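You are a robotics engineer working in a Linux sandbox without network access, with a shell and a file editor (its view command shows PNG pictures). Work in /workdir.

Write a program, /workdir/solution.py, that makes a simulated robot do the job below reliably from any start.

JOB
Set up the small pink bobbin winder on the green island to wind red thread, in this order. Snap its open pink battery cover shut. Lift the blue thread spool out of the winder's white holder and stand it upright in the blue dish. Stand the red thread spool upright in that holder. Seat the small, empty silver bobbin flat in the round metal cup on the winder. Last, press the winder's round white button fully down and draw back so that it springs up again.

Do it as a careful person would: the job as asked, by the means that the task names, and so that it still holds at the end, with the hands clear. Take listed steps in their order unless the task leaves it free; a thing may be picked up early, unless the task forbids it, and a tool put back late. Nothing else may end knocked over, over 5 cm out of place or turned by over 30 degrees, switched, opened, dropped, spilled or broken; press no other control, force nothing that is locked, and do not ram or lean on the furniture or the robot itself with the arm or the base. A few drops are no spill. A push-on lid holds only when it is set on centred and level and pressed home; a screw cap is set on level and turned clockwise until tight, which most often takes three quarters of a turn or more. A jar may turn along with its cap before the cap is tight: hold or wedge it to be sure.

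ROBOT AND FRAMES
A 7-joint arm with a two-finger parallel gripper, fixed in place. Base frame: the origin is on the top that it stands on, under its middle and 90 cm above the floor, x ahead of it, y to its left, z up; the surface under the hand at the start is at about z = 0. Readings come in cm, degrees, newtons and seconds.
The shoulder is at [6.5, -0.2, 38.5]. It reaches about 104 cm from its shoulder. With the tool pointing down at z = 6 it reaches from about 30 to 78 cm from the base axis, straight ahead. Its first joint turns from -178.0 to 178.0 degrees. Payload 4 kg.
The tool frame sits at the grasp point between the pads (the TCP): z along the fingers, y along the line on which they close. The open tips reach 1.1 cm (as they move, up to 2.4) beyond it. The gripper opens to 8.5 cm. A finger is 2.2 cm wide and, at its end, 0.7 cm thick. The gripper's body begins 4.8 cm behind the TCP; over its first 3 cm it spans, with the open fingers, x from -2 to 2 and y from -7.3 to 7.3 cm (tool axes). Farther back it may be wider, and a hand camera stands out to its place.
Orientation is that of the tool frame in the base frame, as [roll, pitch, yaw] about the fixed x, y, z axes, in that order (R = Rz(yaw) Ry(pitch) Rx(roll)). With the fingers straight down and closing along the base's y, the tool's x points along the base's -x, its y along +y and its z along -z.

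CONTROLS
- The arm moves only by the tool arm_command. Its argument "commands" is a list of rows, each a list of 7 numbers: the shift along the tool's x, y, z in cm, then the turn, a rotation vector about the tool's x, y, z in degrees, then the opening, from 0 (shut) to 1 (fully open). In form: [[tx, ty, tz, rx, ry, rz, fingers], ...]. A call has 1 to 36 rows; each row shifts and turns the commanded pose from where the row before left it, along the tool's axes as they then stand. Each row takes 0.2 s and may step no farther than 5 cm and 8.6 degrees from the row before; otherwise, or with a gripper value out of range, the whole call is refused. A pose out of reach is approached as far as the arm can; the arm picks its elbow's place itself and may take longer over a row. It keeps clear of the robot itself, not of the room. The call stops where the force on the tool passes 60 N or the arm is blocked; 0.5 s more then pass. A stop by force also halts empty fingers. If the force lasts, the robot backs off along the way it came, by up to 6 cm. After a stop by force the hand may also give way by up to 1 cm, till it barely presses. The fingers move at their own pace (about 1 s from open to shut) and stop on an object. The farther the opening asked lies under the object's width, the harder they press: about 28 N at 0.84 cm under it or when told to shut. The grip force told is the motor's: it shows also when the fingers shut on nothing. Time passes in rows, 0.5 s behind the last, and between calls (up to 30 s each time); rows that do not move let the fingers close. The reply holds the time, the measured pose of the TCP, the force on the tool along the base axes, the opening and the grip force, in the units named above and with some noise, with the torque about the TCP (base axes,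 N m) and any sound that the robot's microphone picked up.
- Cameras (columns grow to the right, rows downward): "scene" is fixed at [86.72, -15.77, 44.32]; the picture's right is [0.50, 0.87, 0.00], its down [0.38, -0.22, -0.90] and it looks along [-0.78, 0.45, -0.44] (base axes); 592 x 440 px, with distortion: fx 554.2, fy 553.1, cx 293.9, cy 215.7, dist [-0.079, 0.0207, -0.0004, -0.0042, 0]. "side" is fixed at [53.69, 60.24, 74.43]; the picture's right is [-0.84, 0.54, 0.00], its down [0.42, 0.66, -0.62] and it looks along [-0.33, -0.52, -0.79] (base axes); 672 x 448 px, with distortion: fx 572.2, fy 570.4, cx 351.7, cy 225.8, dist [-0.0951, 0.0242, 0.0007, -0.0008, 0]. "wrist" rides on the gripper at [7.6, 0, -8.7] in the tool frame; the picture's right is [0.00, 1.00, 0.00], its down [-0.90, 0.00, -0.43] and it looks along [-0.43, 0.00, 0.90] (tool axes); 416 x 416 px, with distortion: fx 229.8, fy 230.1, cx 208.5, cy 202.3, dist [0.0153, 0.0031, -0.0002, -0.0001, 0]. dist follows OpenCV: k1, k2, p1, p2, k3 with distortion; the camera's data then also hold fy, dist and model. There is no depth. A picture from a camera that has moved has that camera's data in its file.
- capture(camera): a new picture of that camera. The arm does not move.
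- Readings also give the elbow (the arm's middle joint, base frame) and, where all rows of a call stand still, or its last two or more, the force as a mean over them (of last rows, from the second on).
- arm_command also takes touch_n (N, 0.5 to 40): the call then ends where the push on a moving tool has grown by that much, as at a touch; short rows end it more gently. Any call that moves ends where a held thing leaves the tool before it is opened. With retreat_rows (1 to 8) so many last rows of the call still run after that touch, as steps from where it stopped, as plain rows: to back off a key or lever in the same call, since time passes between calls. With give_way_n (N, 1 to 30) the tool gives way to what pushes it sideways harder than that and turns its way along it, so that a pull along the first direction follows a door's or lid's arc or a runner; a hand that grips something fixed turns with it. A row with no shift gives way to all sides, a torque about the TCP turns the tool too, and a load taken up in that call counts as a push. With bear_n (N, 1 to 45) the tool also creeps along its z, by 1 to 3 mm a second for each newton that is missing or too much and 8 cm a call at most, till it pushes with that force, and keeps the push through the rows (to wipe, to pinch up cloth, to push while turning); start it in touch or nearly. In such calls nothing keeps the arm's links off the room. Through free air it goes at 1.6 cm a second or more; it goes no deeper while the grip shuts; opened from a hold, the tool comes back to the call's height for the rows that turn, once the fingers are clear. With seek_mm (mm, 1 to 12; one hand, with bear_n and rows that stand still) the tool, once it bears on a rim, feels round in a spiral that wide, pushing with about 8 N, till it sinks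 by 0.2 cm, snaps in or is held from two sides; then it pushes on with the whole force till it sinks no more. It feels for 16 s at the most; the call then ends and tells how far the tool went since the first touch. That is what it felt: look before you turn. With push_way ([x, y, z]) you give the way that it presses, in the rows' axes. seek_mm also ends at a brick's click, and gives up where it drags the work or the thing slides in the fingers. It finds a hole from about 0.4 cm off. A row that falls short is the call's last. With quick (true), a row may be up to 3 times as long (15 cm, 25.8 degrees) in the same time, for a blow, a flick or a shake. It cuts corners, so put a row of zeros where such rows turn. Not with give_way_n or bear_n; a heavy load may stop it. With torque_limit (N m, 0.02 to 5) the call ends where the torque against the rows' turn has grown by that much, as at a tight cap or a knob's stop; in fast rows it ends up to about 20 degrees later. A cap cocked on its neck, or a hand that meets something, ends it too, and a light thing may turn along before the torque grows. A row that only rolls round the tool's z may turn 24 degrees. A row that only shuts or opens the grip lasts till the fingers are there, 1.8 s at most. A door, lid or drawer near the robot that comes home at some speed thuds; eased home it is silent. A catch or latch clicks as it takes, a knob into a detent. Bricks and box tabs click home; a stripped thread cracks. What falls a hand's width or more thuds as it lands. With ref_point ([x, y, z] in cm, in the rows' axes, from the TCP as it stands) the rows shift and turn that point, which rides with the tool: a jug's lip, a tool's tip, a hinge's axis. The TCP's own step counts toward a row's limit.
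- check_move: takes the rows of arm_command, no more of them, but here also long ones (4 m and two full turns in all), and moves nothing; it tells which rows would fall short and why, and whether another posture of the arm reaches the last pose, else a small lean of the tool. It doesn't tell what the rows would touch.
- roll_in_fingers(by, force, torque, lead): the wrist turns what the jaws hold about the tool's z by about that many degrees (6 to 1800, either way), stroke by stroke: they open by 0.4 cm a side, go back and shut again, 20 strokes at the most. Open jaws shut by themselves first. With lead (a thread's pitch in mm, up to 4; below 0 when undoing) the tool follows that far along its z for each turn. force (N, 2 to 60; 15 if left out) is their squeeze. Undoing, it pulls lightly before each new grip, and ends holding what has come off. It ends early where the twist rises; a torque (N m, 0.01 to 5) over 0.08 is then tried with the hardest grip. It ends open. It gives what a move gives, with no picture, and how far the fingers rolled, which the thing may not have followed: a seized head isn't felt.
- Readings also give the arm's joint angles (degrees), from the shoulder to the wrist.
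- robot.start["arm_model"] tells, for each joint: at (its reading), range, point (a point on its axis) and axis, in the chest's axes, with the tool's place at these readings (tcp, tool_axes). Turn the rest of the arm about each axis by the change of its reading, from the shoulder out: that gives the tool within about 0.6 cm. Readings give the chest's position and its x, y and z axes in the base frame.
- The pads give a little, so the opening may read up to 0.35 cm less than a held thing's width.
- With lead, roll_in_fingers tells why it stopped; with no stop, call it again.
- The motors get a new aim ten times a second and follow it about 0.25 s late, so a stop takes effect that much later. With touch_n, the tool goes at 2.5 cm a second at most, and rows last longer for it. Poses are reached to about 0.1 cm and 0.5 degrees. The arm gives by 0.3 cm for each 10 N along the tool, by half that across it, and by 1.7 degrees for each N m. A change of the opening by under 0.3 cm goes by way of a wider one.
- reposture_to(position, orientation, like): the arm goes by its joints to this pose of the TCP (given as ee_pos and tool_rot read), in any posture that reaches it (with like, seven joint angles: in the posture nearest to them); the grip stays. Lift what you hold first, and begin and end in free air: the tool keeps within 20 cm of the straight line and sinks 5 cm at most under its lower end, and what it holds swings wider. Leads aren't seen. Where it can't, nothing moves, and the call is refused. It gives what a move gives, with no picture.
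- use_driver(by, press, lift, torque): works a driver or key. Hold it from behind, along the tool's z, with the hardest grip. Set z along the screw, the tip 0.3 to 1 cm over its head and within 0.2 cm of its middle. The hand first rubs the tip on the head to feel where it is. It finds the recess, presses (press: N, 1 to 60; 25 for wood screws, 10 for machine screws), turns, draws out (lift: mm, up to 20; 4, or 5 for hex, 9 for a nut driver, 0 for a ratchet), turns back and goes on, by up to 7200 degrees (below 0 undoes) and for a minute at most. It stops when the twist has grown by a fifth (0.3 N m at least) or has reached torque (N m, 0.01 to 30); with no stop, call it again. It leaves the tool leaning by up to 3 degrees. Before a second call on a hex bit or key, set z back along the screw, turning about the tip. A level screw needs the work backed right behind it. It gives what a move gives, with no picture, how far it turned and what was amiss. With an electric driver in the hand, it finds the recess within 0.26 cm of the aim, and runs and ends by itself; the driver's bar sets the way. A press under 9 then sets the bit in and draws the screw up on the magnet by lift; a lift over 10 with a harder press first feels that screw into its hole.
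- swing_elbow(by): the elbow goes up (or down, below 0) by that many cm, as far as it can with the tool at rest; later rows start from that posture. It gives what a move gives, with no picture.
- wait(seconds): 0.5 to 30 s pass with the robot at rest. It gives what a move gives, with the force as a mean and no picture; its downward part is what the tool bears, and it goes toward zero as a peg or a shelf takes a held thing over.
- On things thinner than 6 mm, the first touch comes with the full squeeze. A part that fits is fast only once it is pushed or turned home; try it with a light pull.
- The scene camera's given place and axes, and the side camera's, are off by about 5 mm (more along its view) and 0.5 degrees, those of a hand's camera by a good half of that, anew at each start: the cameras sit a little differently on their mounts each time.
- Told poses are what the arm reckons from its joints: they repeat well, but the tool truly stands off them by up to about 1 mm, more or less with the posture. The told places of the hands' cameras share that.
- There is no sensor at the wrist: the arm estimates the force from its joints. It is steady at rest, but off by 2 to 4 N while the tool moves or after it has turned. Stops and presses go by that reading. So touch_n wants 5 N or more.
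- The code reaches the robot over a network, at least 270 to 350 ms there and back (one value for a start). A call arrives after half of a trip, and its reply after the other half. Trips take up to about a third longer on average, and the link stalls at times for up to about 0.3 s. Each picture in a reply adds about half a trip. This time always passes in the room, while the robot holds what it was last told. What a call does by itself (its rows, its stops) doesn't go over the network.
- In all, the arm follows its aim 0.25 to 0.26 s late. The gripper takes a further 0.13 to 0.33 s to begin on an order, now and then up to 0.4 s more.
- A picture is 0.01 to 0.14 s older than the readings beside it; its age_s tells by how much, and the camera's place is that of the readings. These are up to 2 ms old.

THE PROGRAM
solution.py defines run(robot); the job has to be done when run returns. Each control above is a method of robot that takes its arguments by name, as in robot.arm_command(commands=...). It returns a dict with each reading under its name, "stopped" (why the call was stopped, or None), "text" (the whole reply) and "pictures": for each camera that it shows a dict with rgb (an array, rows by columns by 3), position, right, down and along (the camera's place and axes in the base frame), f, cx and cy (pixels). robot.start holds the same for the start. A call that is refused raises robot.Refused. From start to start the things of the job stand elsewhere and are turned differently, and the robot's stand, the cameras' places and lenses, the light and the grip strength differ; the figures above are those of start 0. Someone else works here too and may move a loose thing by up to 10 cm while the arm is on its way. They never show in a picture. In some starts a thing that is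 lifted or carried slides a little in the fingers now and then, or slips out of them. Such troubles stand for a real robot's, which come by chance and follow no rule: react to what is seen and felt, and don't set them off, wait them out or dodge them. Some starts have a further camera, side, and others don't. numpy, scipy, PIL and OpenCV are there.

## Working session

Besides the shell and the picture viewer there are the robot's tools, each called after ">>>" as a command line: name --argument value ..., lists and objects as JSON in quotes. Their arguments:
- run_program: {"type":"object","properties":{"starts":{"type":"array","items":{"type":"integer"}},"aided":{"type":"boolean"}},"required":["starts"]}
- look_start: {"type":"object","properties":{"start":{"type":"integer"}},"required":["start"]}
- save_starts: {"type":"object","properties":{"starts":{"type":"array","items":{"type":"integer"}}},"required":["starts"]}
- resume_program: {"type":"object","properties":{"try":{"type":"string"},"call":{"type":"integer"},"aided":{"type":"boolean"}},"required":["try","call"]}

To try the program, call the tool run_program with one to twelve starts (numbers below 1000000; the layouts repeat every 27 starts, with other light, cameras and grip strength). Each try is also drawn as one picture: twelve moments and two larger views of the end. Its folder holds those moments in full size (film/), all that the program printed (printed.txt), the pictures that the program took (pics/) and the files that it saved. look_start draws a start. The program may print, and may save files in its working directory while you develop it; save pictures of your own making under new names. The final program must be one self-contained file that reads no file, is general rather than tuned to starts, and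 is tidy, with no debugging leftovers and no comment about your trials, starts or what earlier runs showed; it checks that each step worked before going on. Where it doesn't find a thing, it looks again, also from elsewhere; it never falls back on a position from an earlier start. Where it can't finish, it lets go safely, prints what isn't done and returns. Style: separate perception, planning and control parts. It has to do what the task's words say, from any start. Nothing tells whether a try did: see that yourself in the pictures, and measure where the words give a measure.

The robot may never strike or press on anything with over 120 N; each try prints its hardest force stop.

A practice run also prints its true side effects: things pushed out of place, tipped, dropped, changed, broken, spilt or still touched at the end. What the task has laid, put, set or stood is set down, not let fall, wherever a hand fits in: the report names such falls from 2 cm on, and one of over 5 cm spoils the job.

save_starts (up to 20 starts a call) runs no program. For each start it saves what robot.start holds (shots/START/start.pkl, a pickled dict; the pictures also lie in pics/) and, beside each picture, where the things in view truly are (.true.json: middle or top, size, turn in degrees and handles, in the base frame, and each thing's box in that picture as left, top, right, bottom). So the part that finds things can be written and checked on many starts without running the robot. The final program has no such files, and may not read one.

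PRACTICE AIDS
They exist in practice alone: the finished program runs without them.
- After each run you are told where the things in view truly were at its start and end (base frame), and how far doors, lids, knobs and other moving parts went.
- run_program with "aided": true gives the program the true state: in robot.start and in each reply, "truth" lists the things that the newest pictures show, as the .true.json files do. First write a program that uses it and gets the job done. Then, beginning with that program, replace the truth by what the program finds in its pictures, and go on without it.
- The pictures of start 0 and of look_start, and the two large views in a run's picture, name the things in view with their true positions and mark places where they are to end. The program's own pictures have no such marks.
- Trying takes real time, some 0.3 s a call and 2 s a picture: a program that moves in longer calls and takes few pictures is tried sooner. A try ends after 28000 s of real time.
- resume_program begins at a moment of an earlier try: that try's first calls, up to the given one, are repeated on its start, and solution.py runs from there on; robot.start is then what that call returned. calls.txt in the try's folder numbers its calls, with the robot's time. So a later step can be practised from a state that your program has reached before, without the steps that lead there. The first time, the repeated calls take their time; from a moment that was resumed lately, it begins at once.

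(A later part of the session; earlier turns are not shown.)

```bash
cd /workdir && cat src/p3_planning.py
```

```text
# ====================================================================== planning

# A pose of the hand: the fingers point down, the camera is on the side of yaw, and lean tips
# the hand over toward the camera's side.
Hand = namedtuple('Hand', 'position yaw lean')

LOOK_HEIGHT = 29.0
NEAR_HEIGHT = 14.5              # clears the winder and all that is on it
CARRY_HEIGHT = 9.6              # of a carried part's foot
MOST_LEAN = 40.0
FINGER_ROOM = 2.3               # how much wider than a part the fingers come down round it
YAW_RANGE = (-210.0, 95.0)      # about the arm's own direction, with the elbow out to the left


def rotation_of(hand):
    return Rotation.from_euler('xyz', [180.0, hand.lean, hand.yaw], degrees=True)


def tool_of(hand):
    return hand.position, rotation_of(hand)


def raised(hand, by):
    return hand._replace(position=hand.position + by * UP)


def wrist_yaw(yaw, point):
    """The yaw counted so that the wrist gets there within its range, and by how much it doesn't."""
    direction, middle = bearing(point - SHOULDER), np.mean(YAW_RANGE)
    turn = wrap(yaw - direction - middle) + middle
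    return direction + turn, max(YAW_RANGE[0] - turn, turn - YAW_RANGE[1], 0.0)


def hand_points(opening):
    """Points all over the fingers, the gripper, its camera and the wrist, in the tool frame."""
    def block(xs, ys, zs):
        return corners(*[np.linspace(a, b, int(abs(b - a) / 1.5) + 2) for a, b in (xs, ys, zs)])

    tip, y, links = tip_reach(opening), opening / 2, 5.3 + 0.24 * opening
    side = np.vstack([block((-1.1, 1.1), (y, y + 0.8), (tip, tip - 1.0)),
                      block((-1.1, 1.1), (y, y + 1.7), (tip - 1.5, tip - 4.0)),
                      block((-1.5, 1.5), (y, y + 3.5), (tip - 4.5, -3.5)),
                      block((-1.9, 1.9), (0.5, links), (-4.5, -9.0))])
    return np.vstack([side, side * (1, -1, 1),
                      block((-5.3, -3.0), (-1.8, 1.8), (-8.0, -12.3)),
                      block((5.5, 10.0), (-1.5, 1.5), (-7.8, -12.0)),
                      block((4.0, 8.6), (-4.5, 4.5), (-13.8, -16.0)),
                      *[radius * spokes(UP, 16) - z * UP for radius, z in ((3.8, 9.5), (3.8, 12), (4.6, 14.5), (4.8, 19))]])


class Space:
    """The room over the table. A cell counts as taken until the table has been seen through it."""
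    CORNER, SHAPE = np.array([-45.0, -100.0, 0.8]), (150, 200, 22)
    LOW = 5

    def __init__(self):
        self.cells = self.CORNER + np.stack(np.indices(self.SHAPE, dtype=np.float32), -1)
        self.floor = self.cells[:, :, 0] * (1, 1, 0)
        self.taken = np.ones(self.SHAPE, bool)
        self.wood, self.seen, self.table, self.top = np.zeros((4, *self.SHAPE[:2]), bool)
        self.maps = None

    def note_table(self, view):
        """The table is the largest stretch of wood near the robot; top also holds what stands on it.
        What the wrist camera has seen counts before what the fixed cameras show."""
        pixels = view.project(self.floor)
        wood = sample(cv2.erode(view.colours['wood'] & ~view.hand, np.ones((5, 5), np.uint8)), pixels) > 0
        if view.tool is None:
            self.wood |= wood & ~self.seen
        else:
            in_view = sample(view.hand | cv2.dilate(view.colours['glare'], np.ones((5, 5), np.uint8)), pixels, 1) == 0
            self.wood = wood | self.wood & (self.seen | ~in_view)
            self.seen |= in_view
        patches, _ = ndimage.label(ndimage.binary_opening(self.wood, iterations=2))
        sizes = np.bincount(patches[np.linalg.norm(self.floor, axis=2) < 70], minlength=2)
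        self.table = patches == 1 + np.argmax(sizes[1:])
        top = np.zeros(self.SHAPE[:2], np.uint8)
        if self.table.any():
            cv2.fillConvexPoly(top, cv2.convexHull(np.argwhere(self.table)[:, ::-1].astype(np.int32)), 1)
        self.top = ndimage.binary_dilation(top, iterations=2)
        self.maps = None

    def carve(self, view, low_things=()):
        """Frees the cells in front of the table, and those above things that are known to be low."""
        wood = cv2.morphologyEx(view.colours['wood'], cv2.MORPH_CLOSE, np.ones((3, 3), np.uint8))
        free_from = 99 * (1 - wood)
        _, patches, stats, _ = cv2.connectedComponentsWithStats(1 - wood | view.hand)
        small = stats[:, cv2.CC_STAT_AREA] < (5.0 * view.matrix[0, 0] / view.position[2]) ** 2
        small[np.concatenate([patches[0], patches[-1], patches[:, 0], patches[:, -1]])] = False
        free_from[small[patches]] = 6
        for hull, height in low_things:
            covered = view.shape(hull) > 0
            free_from[covered] = np.minimum(free_from[covered], height)
        free_from[view.hand > 0] = 99
        free_from = cv2.dilate(free_from, np.ones((5, 5), np.uint8))
        pixels = view.project(self.cells.reshape(self.SHAPE[0], -1, 3))
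        self.taken &= self.cells[..., 2] < sample(free_from, pixels, 99).reshape(self.SHAPE)
        self.note_table(view)

    def forget_all_but_table(self):
        self.taken[:] = True
        self.maps = None

    def forget_loose_things(self):
        self.taken[:, :, :self.LOW] = True
        self.maps = None

    def lookup(self, name, points):
        if self.maps is None:
            self.maps = self.distance_maps()
        index = np.atleast_2d(points) - self.CORNER
        index[:, 2] = np.floor(index[:, 2])
        return ndimage.map_coordinates(self.maps[name], index.T, order=1, mode='nearest')

    def distance_maps(self):
        """Level distances, negative inside: to what may be in the way, to what stands on the table,
        to the bare table and to its top as a whole."""
        def distances(masks):
            def depth(mask):
                return cv2.distanceTransform(mask.astype(np.uint8), cv2.DIST_L2, 5)
            return np.dstack([np.clip(np.where(m, 0.5 - depth(m), depth(~m) - 0.5), -99, 99) for m in masks])

        solid = np.logical_or.accumulate(self.taken[:, :, ::-1], axis=2)[:, :, ::-1]
        layers = [*np.moveaxis(solid, 2, 0), np.zeros(self.SHAPE[:2], bool)]
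        own_column = np.linalg.norm(self.floor - (3, 0, 0), axis=2) < 12
        inside = ndimage.binary_erosion(self.top, iterations=4)
        return dict(anything=distances(layer | own_column for layer in layers),
                    standing=distances(layer & inside | own_column for layer in layers),
                    table=distances([self.table]), top=distances([self.top]))

    def is_on_table(self, point):
        return self.lookup('top', point)[0] < 3

    def doubts(self, place):
        """Some of the cells over the table round a place that count as taken."""
        near = self.top & (np.linalg.norm(self.floor - at_height(place, 0), axis=2) < 12)
        return self.cells[self.taken & near[..., None]][::7]

    def testable(self, cells, camera):
        """The share of these cells that a camera would see against the bare table."""
        behind = camera + (cells - camera) * camera[2] / (camera[2] - cells[:, 2:])
        return float(np.sum(self.lookup('table', behind) < 0) / max(len(cells), 20))

    def clearance(self, hand, points, name='anything', above=-np.inf):
        """The level room round those of the hand's points that are above a height."""
        points = hand.position + rotation_of(hand).apply(points)
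        return float(self.lookup(name, points[points[:, 2] > above]).min(initial=99))


def between(start, goal, share):
    return Hand(*[a + share * (b - a) for a, b in zip(start, goal)])


def route(start, goal, height):
    """Hand poses from over start to over goal at one height. They pass outside the robot's stand,
    and turn in the middle of the way."""
    nearest = min(30.0, *[apart(hand.position, (0, 0)) for hand in (start, goal)])
    count = int(max(apart(start.position, goal.position) / 2.5, abs(goal.yaw - start.yaw) / 5.7,
                    abs(goal.lean - start.lean) / 4)) + 2
    poses = []
    for share in np.linspace(0, 1, count):
        position = between(start, goal, share).position
        position = position * max(nearest / apart(position, (0, 0)), 1.0)
        turned = between(start, goal, np.clip((share - 0.15) / 0.7, 0, 1))
        poses.append(turned._replace(position=at_height(position, height)))
    return poses


def tightest(space, poses, points):
    """The pose on a route that is shortest of room, and by how much. Less will do near its ends."""
    rooms = np.array([space.clearance(raised(hand, -1.2), points) for hand in poses])
    needed = np.full(len(poses), 1.2)
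    for end in (0, -1):
        away = np.array([apart(hand.position, poses[end].position) for hand in poses])
        needed = np.minimum(needed, max(rooms[end], -1.5) - 0.1 + 0.3 * away)
    worst = int(np.argmax(needed - rooms))
    return poses[worst], (needed - rooms)[worst]


def plan_travel(space, start, goal, points):
    """The lowest route that is known to be clear; the map's things all end below LOOK_HEIGHT."""
    height = max(start.position[2], goal.position[2])
    while height < LOOK_HEIGHT and tightest(space, route(start, goal, height), points)[1] > 0:
        height = min(height + 1.5, LOOK_HEIGHT)
    return route(start, goal, height)


def elbow_rise(start, goal):
    """Roughly how far the elbow goes up by itself as the hand moves."""
    turn = goal.yaw - start.yaw - wrap(bearing(goal.position - SHOULDER) - bearing(start.position - SHOULDER))
    stretch = apart(goal.position, SHOULDER) - apart(start.position, SHOULDER)
    return 0.1 * turn + 0.65 * (goal.position[2] - start.position[2]) - 0.25 * stretch + 0.15 * (goal.lean - start.lean)


def legs(start, hands):
    """Splits a way into stretches over each of which the elbow rises or sinks only a little."""
    stretches = [[]]
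    for a, b in zip([start] + hands, hands):
        count = int(abs(elbow_rise(a, b)) / 4) + 1
        for hand in [between(a, b, k / count) for k in range(1, count + 1)]:
            if stretches[-1] and abs(elbow_rise(start, hand)) > 11:
                start = stretches[-1][-1]
                stretches.append([])
            stretches[-1].append(hand)
    return stretches


def plan_looks(space, place, current, earlier, ahead=False):
    """High poses that show a place, best first: over the open table, from a new side, and so that
    they show whether there is room round the place."""
    points, doubts = hand_points(FULL_OPENING)[::5], space.doubts(place)
    options = []
    for yaw in range(0, 360, 20):
        for back in ((-3, 3) if ahead else (4, 10, 16)):
            position = at_height(place, LOOK_HEIGHT) + back * heading(yaw)
            wrist, beyond = wrist_yaw(yaw, position)
            hand = Hand(position, wrist, 0.0)
            spread = hand.position + rotation_of(hand).apply(points)
            camera = position + 7.6 * heading(yaw) + 8.7 * UP
            cost = (beyond + 0.3 * abs(back) + 0.008 * abs(wrist - current.yaw)
                    + 3 * max(space.lookup('table', spread).max() - 5, 0)
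                    + 3 * max(4 - space.lookup('anything', spread).min(), 0)
                    + 2 * max(apart(position, (0, 0)) - 72, 28 - apart(position, (0, 0)), 0)
                    + 0.5 * sum(max(22 - apart(camera, other), 0) for other in earlier)
                    - (16 * space.testable(doubts, camera) if earlier else 0))
            options.append((cost, hand))
    return [hand for _, hand in sorted(options, key=lambda option: option[0])]


def next_unsearched(space, searched, middle):
    """The stretch of table ahead of the robot and nearest to middle that no look was aimed at, or None."""
    cells = [cell for cell in space.floor[ndimage.binary_erosion(space.table, iterations=3)][::7]
             if 28 < apart(cell, (0, 0)) < 72 and cell[0] > -5 and all(apart(cell, s) > 16 for s in searched)]
    return min(cells, key=lambda cell: apart(cell, middle), default=None)


Option = namedtuple('Option', 'hand cost')


def alike(a, b):
    return apart(a.position, b.position) < 3 and abs(wrap(a.yaw - b.yaw)) < 25 and abs(a.lean - b.lean) < 5


def rank_by_room(space, options, points, current, above, bumps=()):
    """Options for the hand, best first, each with the room that it leaves."""
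    sections = [points[np.digitize(points[:, 2], (-7.5, -3.0)) == k] for k in range(3)]
    ranked = []
    for hand, cost in options:
        wrist, beyond = wrist_yaw(hand.yaw, hand.position)
        hand = hand._replace(yaw=wrist)
        rooms = np.array([space.clearance(hand, section, 'standing', above) for section in sections])
        seen_room = np.clip(space.clearance(hand, points, 'anything', above), -1.0, 2.5)
        cost += (beyond + 6 * np.maximum(1.5 - rooms, 0).sum() - 2 * seen_room - 0.5 * min(rooms.min(), 5.0)
                 + 15 * sum(alike(hand, bump) for bump in bumps)
                 + 0.004 * abs(wrist - current.yaw) + 0.01 * abs(wrist - bearing(hand.position - SHOULDER) + 80))
        ranked.append((cost, hand, rooms.min()))
    return [(hand, room) for _, hand, room in sorted(ranked, key=lambda entry: entry[0])]


def grasp_at(part, pose, yaw, lean):
    """The hand that has a part between its pads, with the tips clear of what the part rests on.
    A leaning hand takes the low bobbin with the pads' lower corners."""
    hand = Hand(np.zeros(3), yaw, lean)
    across, _, way = rotation_of(hand).as_matrix().T
    lying = tilt_of(pose) > 60
    if lying:
        tips = pose.centre + (part.pinch if part.thread else 0.0) * pose.axis + max(part.bite, 0.7) * way
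    else:
        slanted = min(part.bite, 0.55)
        tips = pose.centre + (part.pinch - part.bite + slanted) * pose.axis + slanted * way
        if part.thread is None:
            tips = tips - min(lean / 25, 0.5) * across
    corner = tips[2] - 1.1 * abs(across[2])
    short = max(body_of(part, pose)[:, 2].min() + (0.3 if lying else 0.5) - corner, 0.0)
    return hand._replace(position=tips - (tip_reach(2 * part.radius) - short / way[2]) * way)


def grasp_options(part, pose):
    """Ways to take a part: any side if it stands, else across its axis and so that it can be righted."""
    if tilt_of(pose) < 10:
        leans = (0.0, 10.0, 20.0, 28.0, 35.0) if part.thread else (0.0, 10.0, 18.0, 25.0)
        ways = [(pose, yaw, lean, 0.25 * lean) for lean in leans for yaw in range(0, 360, 15)]
    elif tilt_of(pose) <= 60:
        ways = [(pose, bearing(pose.axis) + turn, 0.0, 0.0) for turn in (0, 180)]
    else:
        ends = [pose._replace(axis=sign * pose.axis) for sign in (1, -1)]
        ways = [(end, bearing(end.axis) + 180, lean, cost) for end in ends
                for lean, cost in ((MOST_LEAN - part.topple, 0.0), (0.0, 9.0))]
    return [Option(grasp_at(part, end, yaw, lean), cost) for end, yaw, lean, cost in ways]


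def facing_away(pose, yaw):
    """A lying part's pose with its axis toward the end that a hand with this yaw will turn up."""
    return pose._replace(axis=-pose.axis) if tilt_of(pose) > 60 and pose.axis @ heading(yaw) > 0 else pose


def held_in(tool, pose):
    """A part's pose in the tool frame once the pads have centred it."""
    centre, axis = into_frame(tool, pose)
    return Pose(centre * (1, 0, 1), unit(axis * (1, 0, 1)))


def upright_lean(held):
    """The lean at which a held part is upright."""
    return float(np.degrees(np.arctan2(-held.axis[0], -held.axis[2])))


def placing(part, held, point, yaw, lean=None):
    """The hand that sets a held part down on a point: upright, unless a lean is given."""
    hand = Hand(np.zeros(3), yaw, upright_lean(held) if lean is None else lean)
    pose = from_frame(tool_of(hand), held)
    return hand._replace(position=point - at_height(pose.centre, body_of(part, pose)[:, 2].min()))


def feeling_pattern(yaw, play):
    """Offsets at which to try a seat; the camera is least sure along its own direction."""
    steps = ((0, 0), (0, 0), (1, 0), (-1, 0), (0, 1), (0, -1), (2, 0), (-2, 0))
    return [play * (along * heading(yaw) + across * heading(yaw + 90)) for along, across in steps]


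def aside_options(space, part, held, current):
    """Ways to put a held part on open table nearby: on its end if the hand can lean that far."""
    lean = upright_lean(held)
    lean = min(lean, MOST_LEAN) if lean < MOST_LEAN + 100 - part.topple else current.lean
    options = []
    for spot in space.floor[::3, ::3].reshape(-1, 3):
        if apart(spot, current.position) < 25 and 32 < apart(spot, (0, 0)) < 65:
            room = space.lookup('anything', spot)[0]
            if room > 2.5:
                options.append((0.1 * apart(spot, current.position) - min(room, 9.0), spot))
    return [Option(placing(part, held, spot, yaw, lean), cost)
            for cost, spot in sorted(options, key=lambda option: option[0])[:12] for yaw in range(0, 360, 30)]
```

```bash
cd /workdir && sed -n 1,340p src/p4_control.py
```

```text
# ======================================================================= control

class Setback(Exception):
    """A step went wrong in a way that another try may mend."""


class OutOfReach(Setback):
    """The arm can't get to any pose that would do."""


class Failure(Exception):
    """The job can't be finished."""


def camera_pose(picture):
    axes = np.array([picture['right'], picture['down'], picture['along']], float)
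    return np.array(picture['position'], float), Rotation.from_matrix(axes.T)


class Arm:
    """Moves the tool through poses in the base frame and keeps track of the commanded one."""

    def __init__(self, robot):
        self.robot = robot
        self.grip = 1.0
        self.mount = np.zeros(6)        # the wrist camera's shift and turn on its mount
        self.offset = np.zeros(3)       # from the told TCP to where the camera's place puts it
        self.sounds = ''
        self.note(robot.start)
        self.hand = Hand(self.position, bearing(self.position - SHOULDER) + self.reply['joint angles'][6], 0.0)
        self.take_pose_as_it_is()
        place, turn = camera_pose(robot.start['pictures']['wrist'])
        self.tool_in_camera = turn.inv().apply(self.position - place), turn.inv() * self.tool[1]

    def note(self, reply):
        self.reply = reply
        self.tool = reply['ee_pos'] + self.offset, Rotation.from_euler('xyz', reply['tool_rot'], degrees=True)

    @property
    def position(self):
        return self.tool[0]

    @property
    def opening(self):
        return float(self.reply['opening'])

    def rows(self, hands, step):
        position, rotation = self.aim
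        rows = []
        for hand in hands:
            shift, turn = hand.position - position, (rotation.inv() * rotation_of(hand)).as_rotvec(degrees=True)
            count = int(max(np.linalg.norm(shift) / step, np.linalg.norm(turn) / 8.3)) + 1
            for _ in range(count):
                rows.append([float(x) for x in (*rotation.inv().apply(shift / count), *turn / count, self.grip)])
                rotation = rotation * Rotation.from_rotvec(turn / count, degrees=True)
            position = hand.position
        return rows

    def follow(self, hands, step=2.6, touch=None, rest=2):
        """Goes through the poses and tells whether it got to the last without being stopped."""
        rows = self.rows(hands, step) + [[0.0] * 6 + [self.grip]] * rest
        guard = {} if touch is None else {'touch_n': touch}
        self.sounds = ''
        for first in range(0, len(rows), 36):
            self.note(self.robot.arm_command(commands=rows[first:first + 36], **guard))
            self.sounds += str(self.reply.get('heard') or '')
            if self.reply['stopped']:
                break
        if hands:
            self.hand, self.aim = hands[-1], tool_of(hands[-1])
        position, rotation = self.tool
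        astray = np.linalg.norm(position - self.aim[0]) > 1.0 or (rotation.inv() * self.aim[1]).magnitude() > 0.07
        if self.reply['stopped'] or astray:
            self.take_pose_as_it_is()
            return False
        return True

    def take_pose_as_it_is(self):
        _, lean, yaw = self.reply['tool_rot']
        self.hand = Hand(self.position, self.hand.yaw + wrap(yaw - self.hand.yaw), lean)
        self.aim = self.tool

    def shift(self, by, **how):
        return self.follow([self.hand._replace(position=self.hand.position + by)], **how)

    def centre_on(self, point):
        """Takes out the last bit of level error between the measured TCP and a point."""
        for slack in (0.04, 0.05, 0.07):
            if apart(point, self.position) > slack:
                self.shift(at_height(point - self.position, 0), step=0.5)

    def open_to(self, width):
        self.grip = min(width / FULL_OPENING, 1.0)
        self.follow([], rest=1)

    def reaches(self, hands):
        ends = hands[::max(len(hands) // 12, 1)] + hands[-1:]
        rows = []
        position, rotation = self.aim
        for hand in ends:
            turn = (rotation.inv() * rotation_of(hand)).as_rotvec(degrees=True)
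            rows.append([float(x) for x in (*rotation.inv().apply(hand.position - position), *turn, self.grip)])
            position, rotation = tool_of(hand)
        return 'every row is in reach' in self.robot.check_move(commands=rows)['text']

    def take_up_posture(self, point):
        """Goes over a point with the elbow out to the left, where it can stay low."""
        self.follow([Hand(at_height(self.position, max(self.position[2], 33.0)), self.hand.yaw, 0.0)])
        direction = bearing(point - SHOULDER)
        hand = Hand(at_height(point, 31.0), direction - 90, 0.0)
        try:
            self.note(self.robot.reposture_to(
                position=[float(x) for x in hand.position], orientation=[180.0, 0.0, wrap(hand.yaw)],
                like=[direction + 45, 65.0, 75.0, 100.0, -60.0, 80.0, -30.0]))
        except self.robot.Refused:
            return False
        self.hand = hand
        self.take_pose_as_it_is()
        return True

    def keep_elbow_low(self, rise):
        """Things may hang over the table, and the forearm has to pass over what stands on it."""
        height = self.reply['elbow'][2]
        if self.position[2] > 12 and (height + max(rise, 0) > 63 or height + min(rise, 0) < 37):
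            self.note(self.robot.swing_elbow(by=float(51 - rise / 2 - height)))
            self.take_pose_as_it_is()

    def look(self):
        """A view of the wrist camera. From here on the tool's place is reckoned from the camera's."""
        picture = self.robot.capture(camera='wrist')['pictures']['wrist']
        place, turn = camera_pose(picture)
        position = place + turn.apply(self.tool_in_camera[0])
        change = position - self.position
        self.offset = self.offset + change
        self.hand = self.hand._replace(position=self.hand.position + change)
        self.aim = self.aim[0] + change, self.aim[1]
        self.tool = position, turn * self.tool_in_camera[1]
        return View(picture, self.tool, self.opening).remounted(self.mount).mask_fingers()


class Job:
    """The steps of the job. Each checks its outcome and can be begun again after a setback."""
    TRIES = 8

    def __init__(self, robot):
        self.robot = robot
        self.arm = Arm(robot)
        self.space = Space()
        self.postured = False
        self.views = []                 # the latest pictures of the wrist camera
        self.winder = self.yaw = None   # the winder, and the hand's yaw for working on it
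        self.dish = self.over_dish = None
        self.part = self.held = None    # the part in the hand, and its pose in the tool frame
        self.on_winder = {}             # parts that are to be taken off the winder, in its frame
        self.last_place = {}
        self.disturbed = set()          # parts that may no longer stand upright on the table
        self.dropped = False
        self.false_leads = []           # where a close look didn't bear out a sighting
        self.bumps = []                 # hand poses on the way to which something was touched

    def carry_out(self, step):
        for _ in range(self.TRIES):
            try:
                return step()
            except Setback as why:
                print(f'Setback: {why}.')
                self.back_off()
        raise Failure('it went wrong too often')

    # ---- Moving.

    def check_hold(self):
        if self.held is not None and self.arm.opening < 2 * self.part.radius - 0.6:
            self.held, self.dropped = None, True
            self.disturbed.add(self.part)
            self.last_place[self.part] = at_height(self.arm.position, 0)
            raise Setback(f'the {self.part.name} slipped out of the fingers')

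    def move(self, hands, **how):
        for leg in legs(self.arm.hand, hands):
            self.arm.keep_elbow_low(elbow_rise(self.arm.hand, leg[-1]))
            arrived = self.arm.follow(leg, **how) or not self.arm.reply['stopped'] and self.arm.follow(leg[-1:], **how)
            if self.arm.reply['stopped']:
                self.bumps.append(hands[-1])
            self.check_hold()
            if not arrived:
                raise Setback(f"the arm didn't get where it was sent ({self.arm.reply['stopped'] or 'out of reach'})")

    def rise_to(self, height):
        if self.arm.position[2] < height - 0.3:
            self.move([self.arm.hand._replace(position=at_height(self.arm.hand.position, height))], step=1.5)

    def come_down_to(self, hand):
        """Straight down, and no further than the first touch."""
        self.move([raised(hand, self.arm.hand.position[2] - hand.position[2]), hand], step=1.0, touch=8)

    def back_off(self):
        """Goes straight up with whatever is held, and lets things come to rest."""
        if self.held is None and self.arm.grip == 0 and self.arm.opening > 0.5:
            self.arm.open_to(self.arm.opening + 1.0)
        self.arm.shift(max(NEAR_HEIGHT - self.arm.position[2], 1.0) * UP, step=1.5, rest=6)
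        self.views = []

    def travel(self, goal):
        points = hand_points(self.arm.opening)
        if self.held is not None:
            points = np.vstack([points, body_of(self.part, self.held)])
        hands = plan_travel(self.space, self.arm.hand, goal, points)
        if hands[-1].position[2] < goal.position[2] + 2:
            return self.move(hands + [goal])
        self.move(hands)
        self.move([goal], step=1.0, touch=12)

    def first_in_reach(self, hands):
        for hand in hands[:30]:
            height = max(self.arm.position[2], hand.position[2], NEAR_HEIGHT)
            if self.arm.reaches(route(self.arm.hand, hand, height) + [hand]):
                return hand
        raise OutOfReach('no pose for this is in reach')

    def ranked(self, options, points, above):
        return rank_by_room(self.space, options, points, self.arm.hand, above, self.bumps)

    # ---- Looking.

    def posts(self, view):
        return [] if self.held is None or view.tool is None else [post_of(self.part, from_frame(view.tool, self.held))]

    def look(self):
        view = self.arm.look()
        self.views = self.views[-4:] + [view]
        return view

    def map_room(self, view, *free):
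        """Adds a view to the map. The bodies given are not to count as being in the way."""
        low = [(body, 0) for body in free]
        if self.winder is not None:
            low.append((np.array([self.winder.at(*c) for c in corners((-5, 5), (-8, 8), (0, 5))]), 8))
        if self.dish is not None:
            low.append((dish_body(self.dish), 6))
        self.space.carve(view, low)

    def look_from_above(self, place, earlier=()):
        self.postured = self.postured or self.arm.take_up_posture(place)
        if self.held is None and self.arm.opening < FULL_OPENING - 0.5:
            self.rise_to(LOOK_HEIGHT)
            self.arm.open_to(FULL_OPENING)
        cameras = [view.position for view in earlier]
        self.travel(self.first_in_reach(plan_looks(self.space, place, self.arm.hand, cameras, self.held is not None)))
        view = self.look()
        self.map_room(view)
        return view

    def fixed_views(self):
        views = [View(self.robot.capture(camera=name)['pictures'][name])
                 for name in self.robot.start['pictures'] if name != 'wrist']
        for view in views:
            self.space.note_table(view)
        return views

    def seek(self, name, sightings_in, last_place=None, enough=0.5):
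        """Follows the best leads, then sweeps the table, till the wrist camera shows a thing well."""
        def on_table(views):
            return [lead for view in views for lead in sightings_in(view) if self.space.is_on_table(lead.place)]

        def worth(lead):
            return lead.score * 0.45 ** sum(apart(lead.place, place) < 6 for place in aims)

        def backing(sighting):
            return max([lead.score for lead in leads if lead.thing is not None and apart(lead.place, sighting.place) < 2.5],
                       default=0.0)

        aims, looks = [], []
        leads = on_table(self.views) + ([] if last_place is None else [Sighting(0.6, last_place, None)])
        middle = next(p for p in (last_place, self.winder and self.winder.centre, 45 * heading(0)) if p is not None)
        for count in range(20):
            if count in (0, 2, 6, 12):
                leads += on_table(self.fixed_views())
            lead = max(leads, key=worth, default=None)
            place = lead.place if lead and worth(lead) > 0.2 else next_unsearched(self.space, aims, middle)
            if place is None:
                break
            try:
                view = self.look_from_above(place, [view for aim, view in looks if apart(aim, place) < 10])
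            except OutOfReach:
                aims += [place] * 3
                continue
            aims.append(place)
            looks.append((place, view))
            found = on_table([view])
            print('seek', name, place.round(), [(round(s.score, 2), round(backing(s), 2), s.place.round(1)) for s in found[:2]])
            for sighting in found[:1]:
                if apart(sighting.place, place) < 12 and sighting.score + min(sighting.score, 0.3 * backing(sighting)) > enough:
                    return sighting.thing, view
            leads += found
        raise Failure(f'the {name} was not found')

    def roomiest(self, options, points, place, views, free=(), above=-np.inf):
        """The best of the options for the hand; looks from further sides while the room is in doubt."""
        least = min(option.cost for option in options)
        while True:
            for view in views:
                self.map_room(view, *free)
            ranked = self.ranked(options, points, above)
            plain = any(ranked[0][0].lean == option.hand.lean for option in options if option.cost == least)
            if len(views) >= 4 or plain and ranked[0][1] >= 1.5:
                print('room', [(round(hand.yaw), hand.lean, round(float(room), 1)) for hand, room in ranked[:4]])
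                return self.first_in_reach([hand for hand, room in ranked if room > min(ranked[0][1], 0.0) - 1.0])
            views.append(self.look_from_above(place, views))

    def scout(self, start, goal):
        """Looks over the way along which a part is to be carried, so that it can be carried low."""
        for _ in range(2):
            hand, short = tightest(self.space, route(start, goal, NEAR_HEIGHT + 2), hand_points(3.0))
            if short <= 0:
                return
            self.look_from_above(hand.position, [view for view in self.views if view.position[2] > LOOK_HEIGHT])

    # ---- The winder.

    def find_winder(self, last_place=None):
        winder, view = self.seek('winder', winder_sightings, last_place, 0.5 if self.held is None else 0.4)
        self.yaw = min((wrist_yaw(winder.yaw + side, winder.centre)[0] for side in (-90, 90)),
                       key=lambda yaw: abs(yaw - bearing(winder.centre - SHOULDER) + 60))
        return winder, view

    def survey(self):
        """Finds the winder, and by it how the wrist camera sits on its mount."""
        winder, high = self.find_winder()
        other_side = self.look_from_above(winder.centre, [high])
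        turn = 85 if self.arm.hand.yaw > self.yaw else -85
        hands = [Hand(at_height(winder.centre, NEAR_HEIGHT) - 3 * heading(yaw), yaw, 0.0)
                 for yaw in (self.yaw + turn, self.yaw - turn, self.yaw)]
        self.move([raised(hands[0], LOOK_HEIGHT - NEAR_HEIGHT)])
        views = [high]
        for hand in hands:
            self.move([hand], touch=15, rest=3)
            views.append(self.look())
        winder, mount, support = calibrate(views, winder)
        print('calibrated', winder.pose.round(2), mount.round(2), round(support, 2))
```

```bash
cd /workdir && sed -n 340,650p src/p4_control.py; cat dev/tail.py; cat build.sh; cat dev/notes.sh; cat dev/lib.py dev/replay.py
```

```text
        print('calibrated', winder.pose.round(2), mount.round(2), round(support, 2))
        if support < 0.6:
            raise Setback("the winder doesn't look as it should")
        self.winder, self.arm.mount = winder, mount
        self.on_winder[BLUE_SPOOL] = into_frame(winder.frame, standing(BLUE_SPOOL, winder.holder))
        self.space.forget_all_but_table()
        self.views = [view.remounted(mount).mask_fingers() for view in [other_side] + views]
        for view in self.views:
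            self.map_room(view)

    def over_winder(self, u, v, z=NEAR_HEIGHT):
        return Hand(self.winder.at(u, v, z), self.yaw, 0.0)

    def track_winder(self, view):
        """Brings the winder's place up to date; looks for it anew if it has been moved."""
        winder, support = refit_winder(view, self.winder, self.posts(view))
        if support < 0.6:
            shifted, better = refit_winder(view, self.winder, self.posts(view), loose=True)
            if better > support + 0.1:
                winder, support = shifted, better
        print('winder', round(support, 2), (winder.pose - self.winder.pose).round(2))
        if support > 0.45:
            self.winder = winder
            return
        self.back_off()
        self.winder, _ = self.find_winder(self.winder.centre)
        raise Setback("the winder wasn't where it had been")

    def shut_cover(self):
        """Pushes the open cover over with the shut fingers, then presses it home."""
        tip = tip_reach(0)
        self.travel(self.over_winder(0.1, -1.3))
        self.track_winder(self.look())
        self.arm.open_to(0)
        self.come_down_to(self.over_winder(0.1, -1.3, 7.3 + tip))
        self.move([self.over_winder(Winder.HINGE_U - 0.7 + 2 * np.sin(a), -1.3, 5.45 + tip + 2 * np.cos(a))
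                   for a in np.radians(np.linspace(0, 80, 7))], step=0.3, rest=0)
        clicked = 'click' in self.arm.sounds
        self.move([self.over_winder(3.0, Winder.COVER_V, Winder.COVER_TOP + 1.2 + tip)], step=1.0, rest=0)
        self.arm.shift(-2.1 * UP, step=0.1, touch=12)
        home = clicked or 'click' in self.arm.sounds or self.arm.position[2] - tip < Winder.COVER_TOP + 0.05
        self.rise_to(NEAR_HEIGHT)
        self.arm.open_to(FULL_OPENING)
        self.move([self.over_winder(5.5, -1.5)], touch=12)
        if not (home and cover_looks_shut(self.look(), self.winder)):
            raise Setback("the cover didn't snap shut")

    def press_button(self):
        """One press starts the winder and lights its lamp; a second would stop it again."""
        self.travel(Hand(at_height(self.winder.button, NEAR_HEIGHT), self.yaw, 0.0))
        self.track_winder(self.look())
        self.arm.open_to(0)
        above = Hand(self.winder.button + (tip_reach(0) + 0.8) * UP, self.yaw, 0.0)
        self.come_down_to(above)
        self.arm.centre_on(above.position)
        self.arm.shift(-2.6 * UP, step=0.1, touch=32)
        clicked = 'click' in self.arm.sounds
        self.rise_to(NEAR_HEIGHT)
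        self.arm.open_to(FULL_OPENING)
        self.move([Hand(at_height(self.winder.lamp, NEAR_HEIGHT), self.yaw, 0.0)])
        lit = lamp_is_lit(self.look(), self.winder)
        print('button', clicked, lit)
        if not (clicked or lit):
            raise Setback("the button didn't go down")

    # ---- Picking up.

    def pick_up(self, part, goal):
        """Leaves the part in the hand, held so that the hand can stand it upright at about goal."""
        if self.held is None:
            if part in self.on_winder:
                pose = from_frame(self.winder.frame, self.on_winder[part])
                hand = self.grasp_on_winder(part, pose)
            else:
                pose, hand = self.find_grasp(part)
            self.scout(hand, goal._replace(lean=max(hand.lean, 0.0)))
            self.last_place[part] = pose.centre
            self.grip(part, facing_away(pose, hand.yaw), hand)
        self.check_grip()

    def grasp_on_winder(self, part, pose):
        if tilt_of(pose) < 10:
            return grasp_at(part, pose, self.yaw, 0.0)
        return self.first_in_reach([hand for hand, _ in self.ranked(grasp_options(part, pose), hand_points(5.0), 10.0)])

    def find_grasp(self, part):
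        def sightings_in(view):
            return best_first(s._replace(score=s.score * 0.6 ** sum(apart(s.place, p) < 2 for p in self.false_leads))
                              for s in part_sightings(view, part, self.winder, self.dish, part in self.disturbed))

        self.space.forget_loose_things()
        pose, view = self.seek(part.name, sightings_in, self.last_place.get(part), 0.4 if part in self.disturbed else 0.5)
        self.last_place[part] = pose.centre
        self.false_leads.append(pose.centre)
        views = [view, self.look_from_above(pose.centre, [view])]
        if part in self.disturbed:
            pose, support = locate_part(views, part, pose.centre, 3.0)
            print('located', pose, support)
            if support < 0.4:
                raise Setback(f"the {part.name} can't be made out")
        if self.winder.covers(pose.centre):
            return pose, self.grasp_on_winder(part, pose)
        options, above = grasp_options(part, pose), -np.inf
        if self.dish is not None and apart(pose.centre, self.dish) < DISH_RADIUS:
            options, above = [option for option in options if option.hand.lean == 0], 7.5
        points = hand_points(2 * part.radius + FINGER_ROOM)
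        return pose, self.roomiest(options, points, pose.centre, views, [body_of(part, pose, 0.3)], above)

    def grip(self, part, pose, hand):
        width = 2 * part.radius
        self.arm.open_to(width + FINGER_ROOM)
        self.travel(raised(hand, 8.0 if hand.position[2] < 6 else 6.0))
        view, on_winder = self.look(), self.winder.covers(pose.centre)
        if on_winder:
            self.track_winder(view)
        sighting = follow_part(view, part, pose, by_colour=bool(part.thread) or not on_winder)
        print('hover', part.name, round(sighting.score, 2), (sighting.place - pose.centre).round(2), round(hand.yaw), hand.lean)
        if sighting.score < 0.3:
            self.give_up_place(part)
            raise Setback(f"the {part.name} isn't where it was")
        self.false_leads = []
        hand = grasp_at(part, sighting.thing, hand.yaw, hand.lean)
        self.come_down_to(hand)
        pose, support = fit_part([self.look()], part, sighting.thing, (0.3, 0.03 if part.thread else 0.01, 0.1))
        print('pre', round(support, 2), (pose.centre - sighting.place).round(2))
        if support < 0.4:
            raise Setback(f"the {part.name} isn't between the fingers")
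        self.arm.centre_on(grasp_at(part, pose, hand.yaw, hand.lean).position)
        self.arm.open_to(0)
        self.give_up_place(part)
        if abs(self.arm.opening - width) > 0.45:
            self.disturbed.add(part)
            raise Setback(f"the fingers didn't close on the {part.name}")
        self.part, self.held = part, held_in(self.arm.tool, pose)
        self.rise_to(self.arm.position[2] + max(CARRY_HEIGHT - body_of(part, pose)[:, 2].min(), 2.0))

    def give_up_place(self, part):
        if self.on_winder.pop(part, None):
            self.disturbed.add(part)

    def check_grip(self):
        """A new picture. Notes a part that has slid, and takes it anew if it has swung too far."""
        view = self.look()
        held, support = fit_held(view, self.part, self.held)
        print('held', round(support, 2), (held.centre - self.held.centre).round(2), round(upright_lean(held), 1))
        if support > 0.45:
            self.held = held
        if not -20 < upright_lean(self.held) < MOST_LEAN - 2:
            self.put_aside()
            raise Setback(f'the {self.part.name} has to be taken anew')
        return view

    # ---- Setting down.

    def lower_till_touch(self, most):
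        """The height of the held part's foot where it, or the hand, comes down on something."""
        touched = not self.arm.shift(-most * UP, step=0.12, touch=5)
        self.check_hold()
        return foot_of(self.part, from_frame(self.arm.tool, self.held))[2] if touched else -np.inf

    def release(self):
        self.held = None
        self.last_place[self.part] = self.arm.position
        self.arm.open_to(2 * self.part.radius + 1.5)
        self.rise_to(NEAR_HEIGHT)

    def put_aside(self):
        """Puts the held part down on open table."""
        self.rise_to(NEAR_HEIGHT)
        options = aside_options(self.space, self.part, self.held, self.arm.hand)
        hand = self.first_in_reach([hand for hand, _ in self.ranked(options, hand_points(5.0), 0.0)])
        self.travel(raised(hand, 6.0))
        self.come_down_to(raised(hand, 1.5))
        self.lower_till_touch(3.0)
        self.disturbed.add(self.part)
        self.release()

    def seat(self, seat_of, rim, play):
        """Lowers the held part into a seat of the winder, feeling round if it lands on the rim."""
        def over_seat(height, yaw):
            return placing(self.part, self.held, at_height(seat_of(self.winder), height), yaw)

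        try:
            hand = self.first_in_reach([over_seat(CARRY_HEIGHT, self.yaw + turn) for turn in (0, -30, 30, -60, -90)])
        except OutOfReach:
            self.put_aside()
            raise
        self.travel(hand)
        self.track_winder(self.check_grip())
        floor = seat_of(self.winder)[2]
        for offset in feeling_pattern(hand.yaw, play):
            self.move([over_seat(rim + 0.5, hand.yaw)], step=1.0, touch=8)
            self.track_winder(self.check_grip())
            above = over_seat(rim + 0.5, hand.yaw)
            if abs(above.lean - self.arm.hand.lean) > 1.5 or abs(above.position[2] - self.arm.position[2]) > 0.2:
                self.move([above], step=0.5)
            self.arm.centre_on(above.position + offset)
            foot = self.lower_till_touch(rim + 0.5 - floor + 0.9)
            print(self.part.name, 'stopped', (foot_of(self.part, from_frame(self.arm.tool, self.held)) - seat_of(self.winder)).round(2))
            if -0.6 < foot - floor < 0.35 * (rim - floor):
                return self.release()
        self.put_aside()
        raise Setback(f"the {self.part.name} didn't go into its seat")

    def check_seat(self, part, seat, play):
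        """Looks from two sides whether a part stands straight and all the way down in its seat."""
        self.arm.open_to(FULL_OPENING)
        views = []
        for yaw in (self.yaw, self.yaw - 90):
            self.move([Hand(at_height(seat, NEAR_HEIGHT) + 3 * heading(yaw), yaw, 0.0)])
            views.append(self.look())
        if is_seated(views, part, seat, play):
            return
        self.disturbed.add(part)
        pose, support = locate_part(views, part, standing(part, seat).centre, 2.0)
        if support > 0.5 and self.winder.covers(pose.centre):
            self.on_winder[part] = into_frame(self.winder.frame, pose)
        raise Setback(f"the {part.name} doesn't sit right")

    def red_spool_to_holder(self):
        self.pick_up(RED_SPOOL, Hand(self.winder.holder, self.yaw, 0.0))
        self.seat(lambda winder: winder.holder, Winder.HOLDER_RIM, Winder.HOLDER_PLAY)
        self.check_seat(RED_SPOOL, self.winder.holder, Winder.HOLDER_PLAY)

    def bobbin_to_cup(self):
        self.pick_up(BOBBIN, Hand(self.winder.cup, self.yaw, 0.0))
        self.seat(lambda winder: winder.cup, Winder.CUP_RIM, Winder.CUP_PLAY)
        self.check_seat(BOBBIN, self.winder.cup, Winder.CUP_PLAY)

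    def find_dish(self):
        """Finds the dish and a hand pose that has room to stand a spool in it."""
        self.space.forget_loose_things()
        self.dish, view = self.seek('dish', lambda view: dish_sightings(view, self.posts(view)), self.dish)
        spool = standing(BLUE_SPOOL, self.dish)
        options = [Option(grasp_at(BLUE_SPOOL, spool, yaw, 0.0), 0.0) for yaw in range(0, 360, 15)]
        hand = self.roomiest(options, hand_points(5.0), self.dish, [view], above=7.5)
        self.over_dish = hand._replace(position=at_height(self.dish, NEAR_HEIGHT))

    def track_dish(self, view):
        found = dish_sightings(view, self.posts(view))
        print('dish', [(round(s.score, 2), (s.place - self.dish).round(2)) for s in found])
        if not found or found[0].score < 0.3 or apart(found[0].place, self.dish) > 2:
            self.over_dish = None
            raise Setback("the dish isn't where it was")
        self.dish = found[0].thing

    def blue_spool_to_dish(self):
        def over_floor(height):
            return placing(BLUE_SPOOL, self.held, self.dish + height * UP, self.over_dish.yaw)

        if self.over_dish is None:
            self.find_dish()
        self.pick_up(BLUE_SPOOL, self.over_dish)
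        self.travel(over_floor(CARRY_HEIGHT - DISH_FLOOR))
        for height in (4.2, 1.2):
            self.track_dish(self.check_grip())
            self.come_down_to(over_floor(height))
        self.track_dish(self.look())
        foot = self.lower_till_touch(2.8)
        print('blue stopped', round(foot - DISH_FLOOR, 2))
        if abs(foot - DISH_FLOOR) > 1.2:
            raise Setback("the blue spool didn't come down on the dish's floor")
        self.release()
        self.check_dish()

    def check_dish(self):
        view = self.look()
        self.track_dish(view)
        sighting = follow_part(view, BLUE_SPOOL, standing(BLUE_SPOOL, self.dish), 3.0)
        print('in dish', round(sighting.score, 2), (sighting.place - self.dish).round(2))
        if sighting.score < 0.4:
            raise Setback("the blue spool doesn't stand in the dish")

    def make_sure_of_dish(self):
        """Something that was dropped since may have knocked the blue spool over."""
        if self.dropped:
            try:
                self.travel(self.over_dish)
                self.check_dish()
            except Setback:
                self.carry_out(self.blue_spool_to_dish)

    def withdraw(self):
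        """Puts down what is still held and lifts the hand clear."""
        try:
            if self.held is not None:
                self.put_aside()
        except Setback:
            if self.held is not None:
                self.arm.shift(-self.arm.position[2] * UP, step=0.4, touch=5)
                self.arm.open_to(2 * self.part.radius + 1.5)
        self.arm.shift(max(24 - self.arm.position[2], 0.0) * UP, step=1.5)


def run(robot):
    job = Job(robot)
    steps = [('find the winder', job.survey),
             ('shut the battery cover', job.shut_cover),
             ('stand the blue spool in the dish', job.blue_spool_to_dish),
             ('stand the red spool in the holder', job.red_spool_to_holder),
             ('seat the bobbin in the cup', job.bobbin_to_cup),
             ('make sure that the blue spool still stands', job.make_sure_of_dish),
             ('press the button', job.press_button)]
    try:
        while steps:
            job.carry_out(steps[0][1])
            steps.pop(0)
        print('The winder is set up.')
    except (Failure, robot.Refused) as why:
        print(f"Gave up, as {why}. Not done: {', '.join(name for name, _ in steps)}.")
    job.withdraw()


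# ---- development wrapper: records every call for offline replay
import pickle as _pickle, traceback as _tb, builtins as _b
_run = run
class _Rec:
    def __init__(s, robot): s._r = robot; s.start = robot.start; s.Refused = robot.Refused; s.log = []
    def __getattr__(s, name):
        def call(**kw):
            try: r = getattr(s._r, name)(**kw)
            except s._r.Refused as e:
                s.log.append((name, kw, str(e))); raise
            s.log.append((name, kw, dict(r))); return r
        return call
_lines = []
def print(*a): _lines.append(f'[{len(_rec.log)}] ' + ' '.join(map(str, a)))
def run(robot):
    global _rec
    _rec = _Rec(robot)
    try: _run(_rec)
    except Exception: print(_tb.format_exc())
    _pickle.dump((dict(robot.start), _rec.log), open('rec.pkl', 'wb')); open('notes.txt', 'w').write('\n'.join(_lines) + '\n')
#!/bin/bash
cd /workdir; cat src/p[0-9]*.py > solution.py
[ "$1" = final ] || cat dev/tail.py $2 >> solution.py
python3 -m pyflakes solution.py 2>/dev/null; python3 -c "import ast;ast.parse(open('solution.py').read())"; wc -l solution.py
#!/bin/bash
# brief notes of a batch: notes.sh NNN
for d in /workdir/runs/$1_start*; do python3 - $d <<'P'
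import sys,re,pickle
L=open(sys.argv[1]+'/notes.txt').read().split('\n'); out=[]; mins={}
for l in L:
    m=re.match(r'\[(\d+)\] (held|pre|winder|dish|hover|in dish|calibrated|seat) ?(.*)',l)
    if m:
        k=m[2]; v=re.findall(r'-?\d+\.\d*',m[3]); 
        if k=='calibrated': v=v[-1:]
        v=float(v[0]) if v else 0.; mins[k]=min(mins.get(k,9),v)
        if k=='held':
            d=[abs(float(x)) for x in re.findall(r'-?\d+\.\d*',m[3])[1:4]]
            if max(d)>0.15: out.append(l)
        if v>=0.55 or k=='dish' and v>.3: continue
    if re.match(r'\[\d+\] seek',l):
        v=re.findall(r'\((\d\.\d+),',l)
        if v and float(v[0])>0.6: continue
        l=l.replace('array','').replace('  ',' ')
    if re.match(r'\[\d+\] room',l):
        v=re.findall(r'\((-?\d+), (\S+), (\S+?)\)',l)
        if v and float(v[0][1])==0 and float(v[0][2])>=1.5: continue
        l=l[:l.index(')')+1]
    if 'stopped' in l and 'Setback' not in l:
        d=[abs(float(x)) for x in re.findall(r'-?\d+\.\d*',l)]
        if max(d)<0.16: continue
    if l and 'button True True' not in l and 'is set up' not in l: out.append(l)
s,_=pickle.load(open(sys.argv[1]+'/rec.pkl','rb'))
print('==',sys.argv[1].split('/')[-1],'OK' if any('is set up' in l for l in L) else 'FAILED','' if 'side' in s['pictures'] else 'no side cam',' '.join(f'{k[:4]} {v}' for k,v in mins.items()))
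if out: print('\n'.join(x[:170] for x in out))
P
done
import glob,pickle,sys,time
for f in sorted(glob.glob('/workdir/src/p[0-9]*.py')): exec(compile(open(f).read(),f,'exec'))
sys.path.insert(0,'/workdir/dev')
from summ2 import truth
def load(run,mount=None):
    L=pickle.load(open(f'/workdir/runs/{run}/log.pkl','rb'))
    for e in L:
        if e['cam']=='wrist':
            v=View(e['pic'],(np.array(e['pos']),Rotation.from_euler('xyz',e['rot'],degrees=True)),e['opening'])
            e['v']=v.remounted(np.zeros(6) if mount is None else mount).mask_fingers()
        else: e['v']=View(e['pic'])
    return L
def tw(L):
    for e in L:
        for t in e['truth']:
            if t['name']=='bobbin winder': return np.array([*t['centre'][:2],t['yaw']-90])
def draw(view,E,scale=3,box=None,reach=2,pad=10,text=''):
    im=cv2.resize(view.rgb.astype(np.uint8),None,fx=scale,fy=scale,interpolation=cv2.INTER_CUBIC)
    tg,n,w,seen=nearest_edges(view,E,reach); px=view.project(E.points)
    for p,t,k,s in zip(px,tg,w,seen):
        if s: cv2.circle(im,tuple(np.round((p+.5)*scale-.5).astype(int).tolist()),1,(0,255,0) if k>0 and np.linalg.norm(p-t)<1 else (255,0,0),-1)
    if box is None:
        q=px[seen] if seen.any() else px; box=(*np.maximum(q.min(0)-pad,0).astype(int),*np.maximum(q.max(0)+pad,1).astype(int))
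    im=im[box[1]*scale:box[3]*scale,box[0]*scale:box[2]*scale].copy()
    if text and im.size: cv2.putText(im,text,(2,12),0,.42,(0,0,255),1)
    return im
def sheet(ims,out,W=1500):
    from PIL import Image
    x=y=h=0; P=[]
    for im in ims:
        if im.size==0: continue
        if x+im.shape[1]>W: x=0;y+=h;h=0
        P.append((im,x,y)); x+=im.shape[1]+2; h=max(h,im.shape[0]+2)
    S=Image.new('RGB',(W,y+h))
    for im,x,y in P: S.paste(Image.fromarray(im),(x,y))
    S.save(out)
from lib import *
import lib, traceback
class Done(BaseException): pass
class Fake:
    class Refused(Exception): pass
    def __init__(s,run,strict=True):
        s.start,s.log=pickle.load(open(f'/workdir/runs/{run}/rec.pkl','rb')); s.i=0
    def __getattr__(s,name):
        def call(**kw):
            if s.i>=len(s.log): raise Done('end of log')
            n,k,r=s.log[s.i]
            if n!=name: raise Done(f'diverged at {s.i+1}: {name} vs {n}')
            s.i+=1
            if isinstance(r,str): raise s.Refused(r)
            return r
        return call
def replay(run):
    f=Fake(run); lib.FAKE=f
    try: lib.run(f)
    except Done as e: print(e)
    except Exception: traceback.print_exc()
    return f
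def rec_views(run):
    """views by call number, calibrated from the first four winder views"""
    start,log=pickle.load(open(f'/workdir/runs/{run}/rec.pkl','rb'))
    class R: pass
    r=R(); r.start=start; A=Arm(r); V={}
    for i,(n,kw,rep) in enumerate(log,1):
        if isinstance(rep,str) or n=='check_move': continue
        if n!='capture': A.note(rep); continue
        if kw['camera']!='wrist': V[i]=View(rep['pictures'][kw['camera']]); continue
        r.capture=lambda camera,rep=rep:rep; V[i]=A.look()
    I=[i for i in V if V[i].tool]; k=next(j for j,i in enumerate(I) if V[i].tool[0][2]<16)
    W,m,s=calibrate([V[i] for i in I[k-1:k+3]],winder_sightings(V[I[k-1]])[0].thing)
    for i in I: V[i]=V[i].remounted(m).mask_fingers()
    return V,W
def hmap(space,c,span=30,marks=()):
    solid=np.logical_or.accumulate(space.taken[:,:,::-1],axis=2).sum(2)
    i,j=np.round(np.array(c[:2])-space.CORNER[:2]).astype(int); H=np.pad(solid,span,constant_values=23)[i:i+2*span+1,j:j+2*span+1]
    im=cv2.applyColorMap((H*11).astype(np.uint8),cv2.COLORMAP_JET)[::-1,::-1,::-1]; im=cv2.resize(im,None,fx=6,fy=6,interpolation=cv2.INTER_NEAREST)
    for p in [np.array(c),*marks]:
        d=(np.array(c[:2])-p[:2]+span+.5)*6; cv2.circle(im,(int(d[1]),int(d[0])),1,(255,255,255),-1)
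    return im
```

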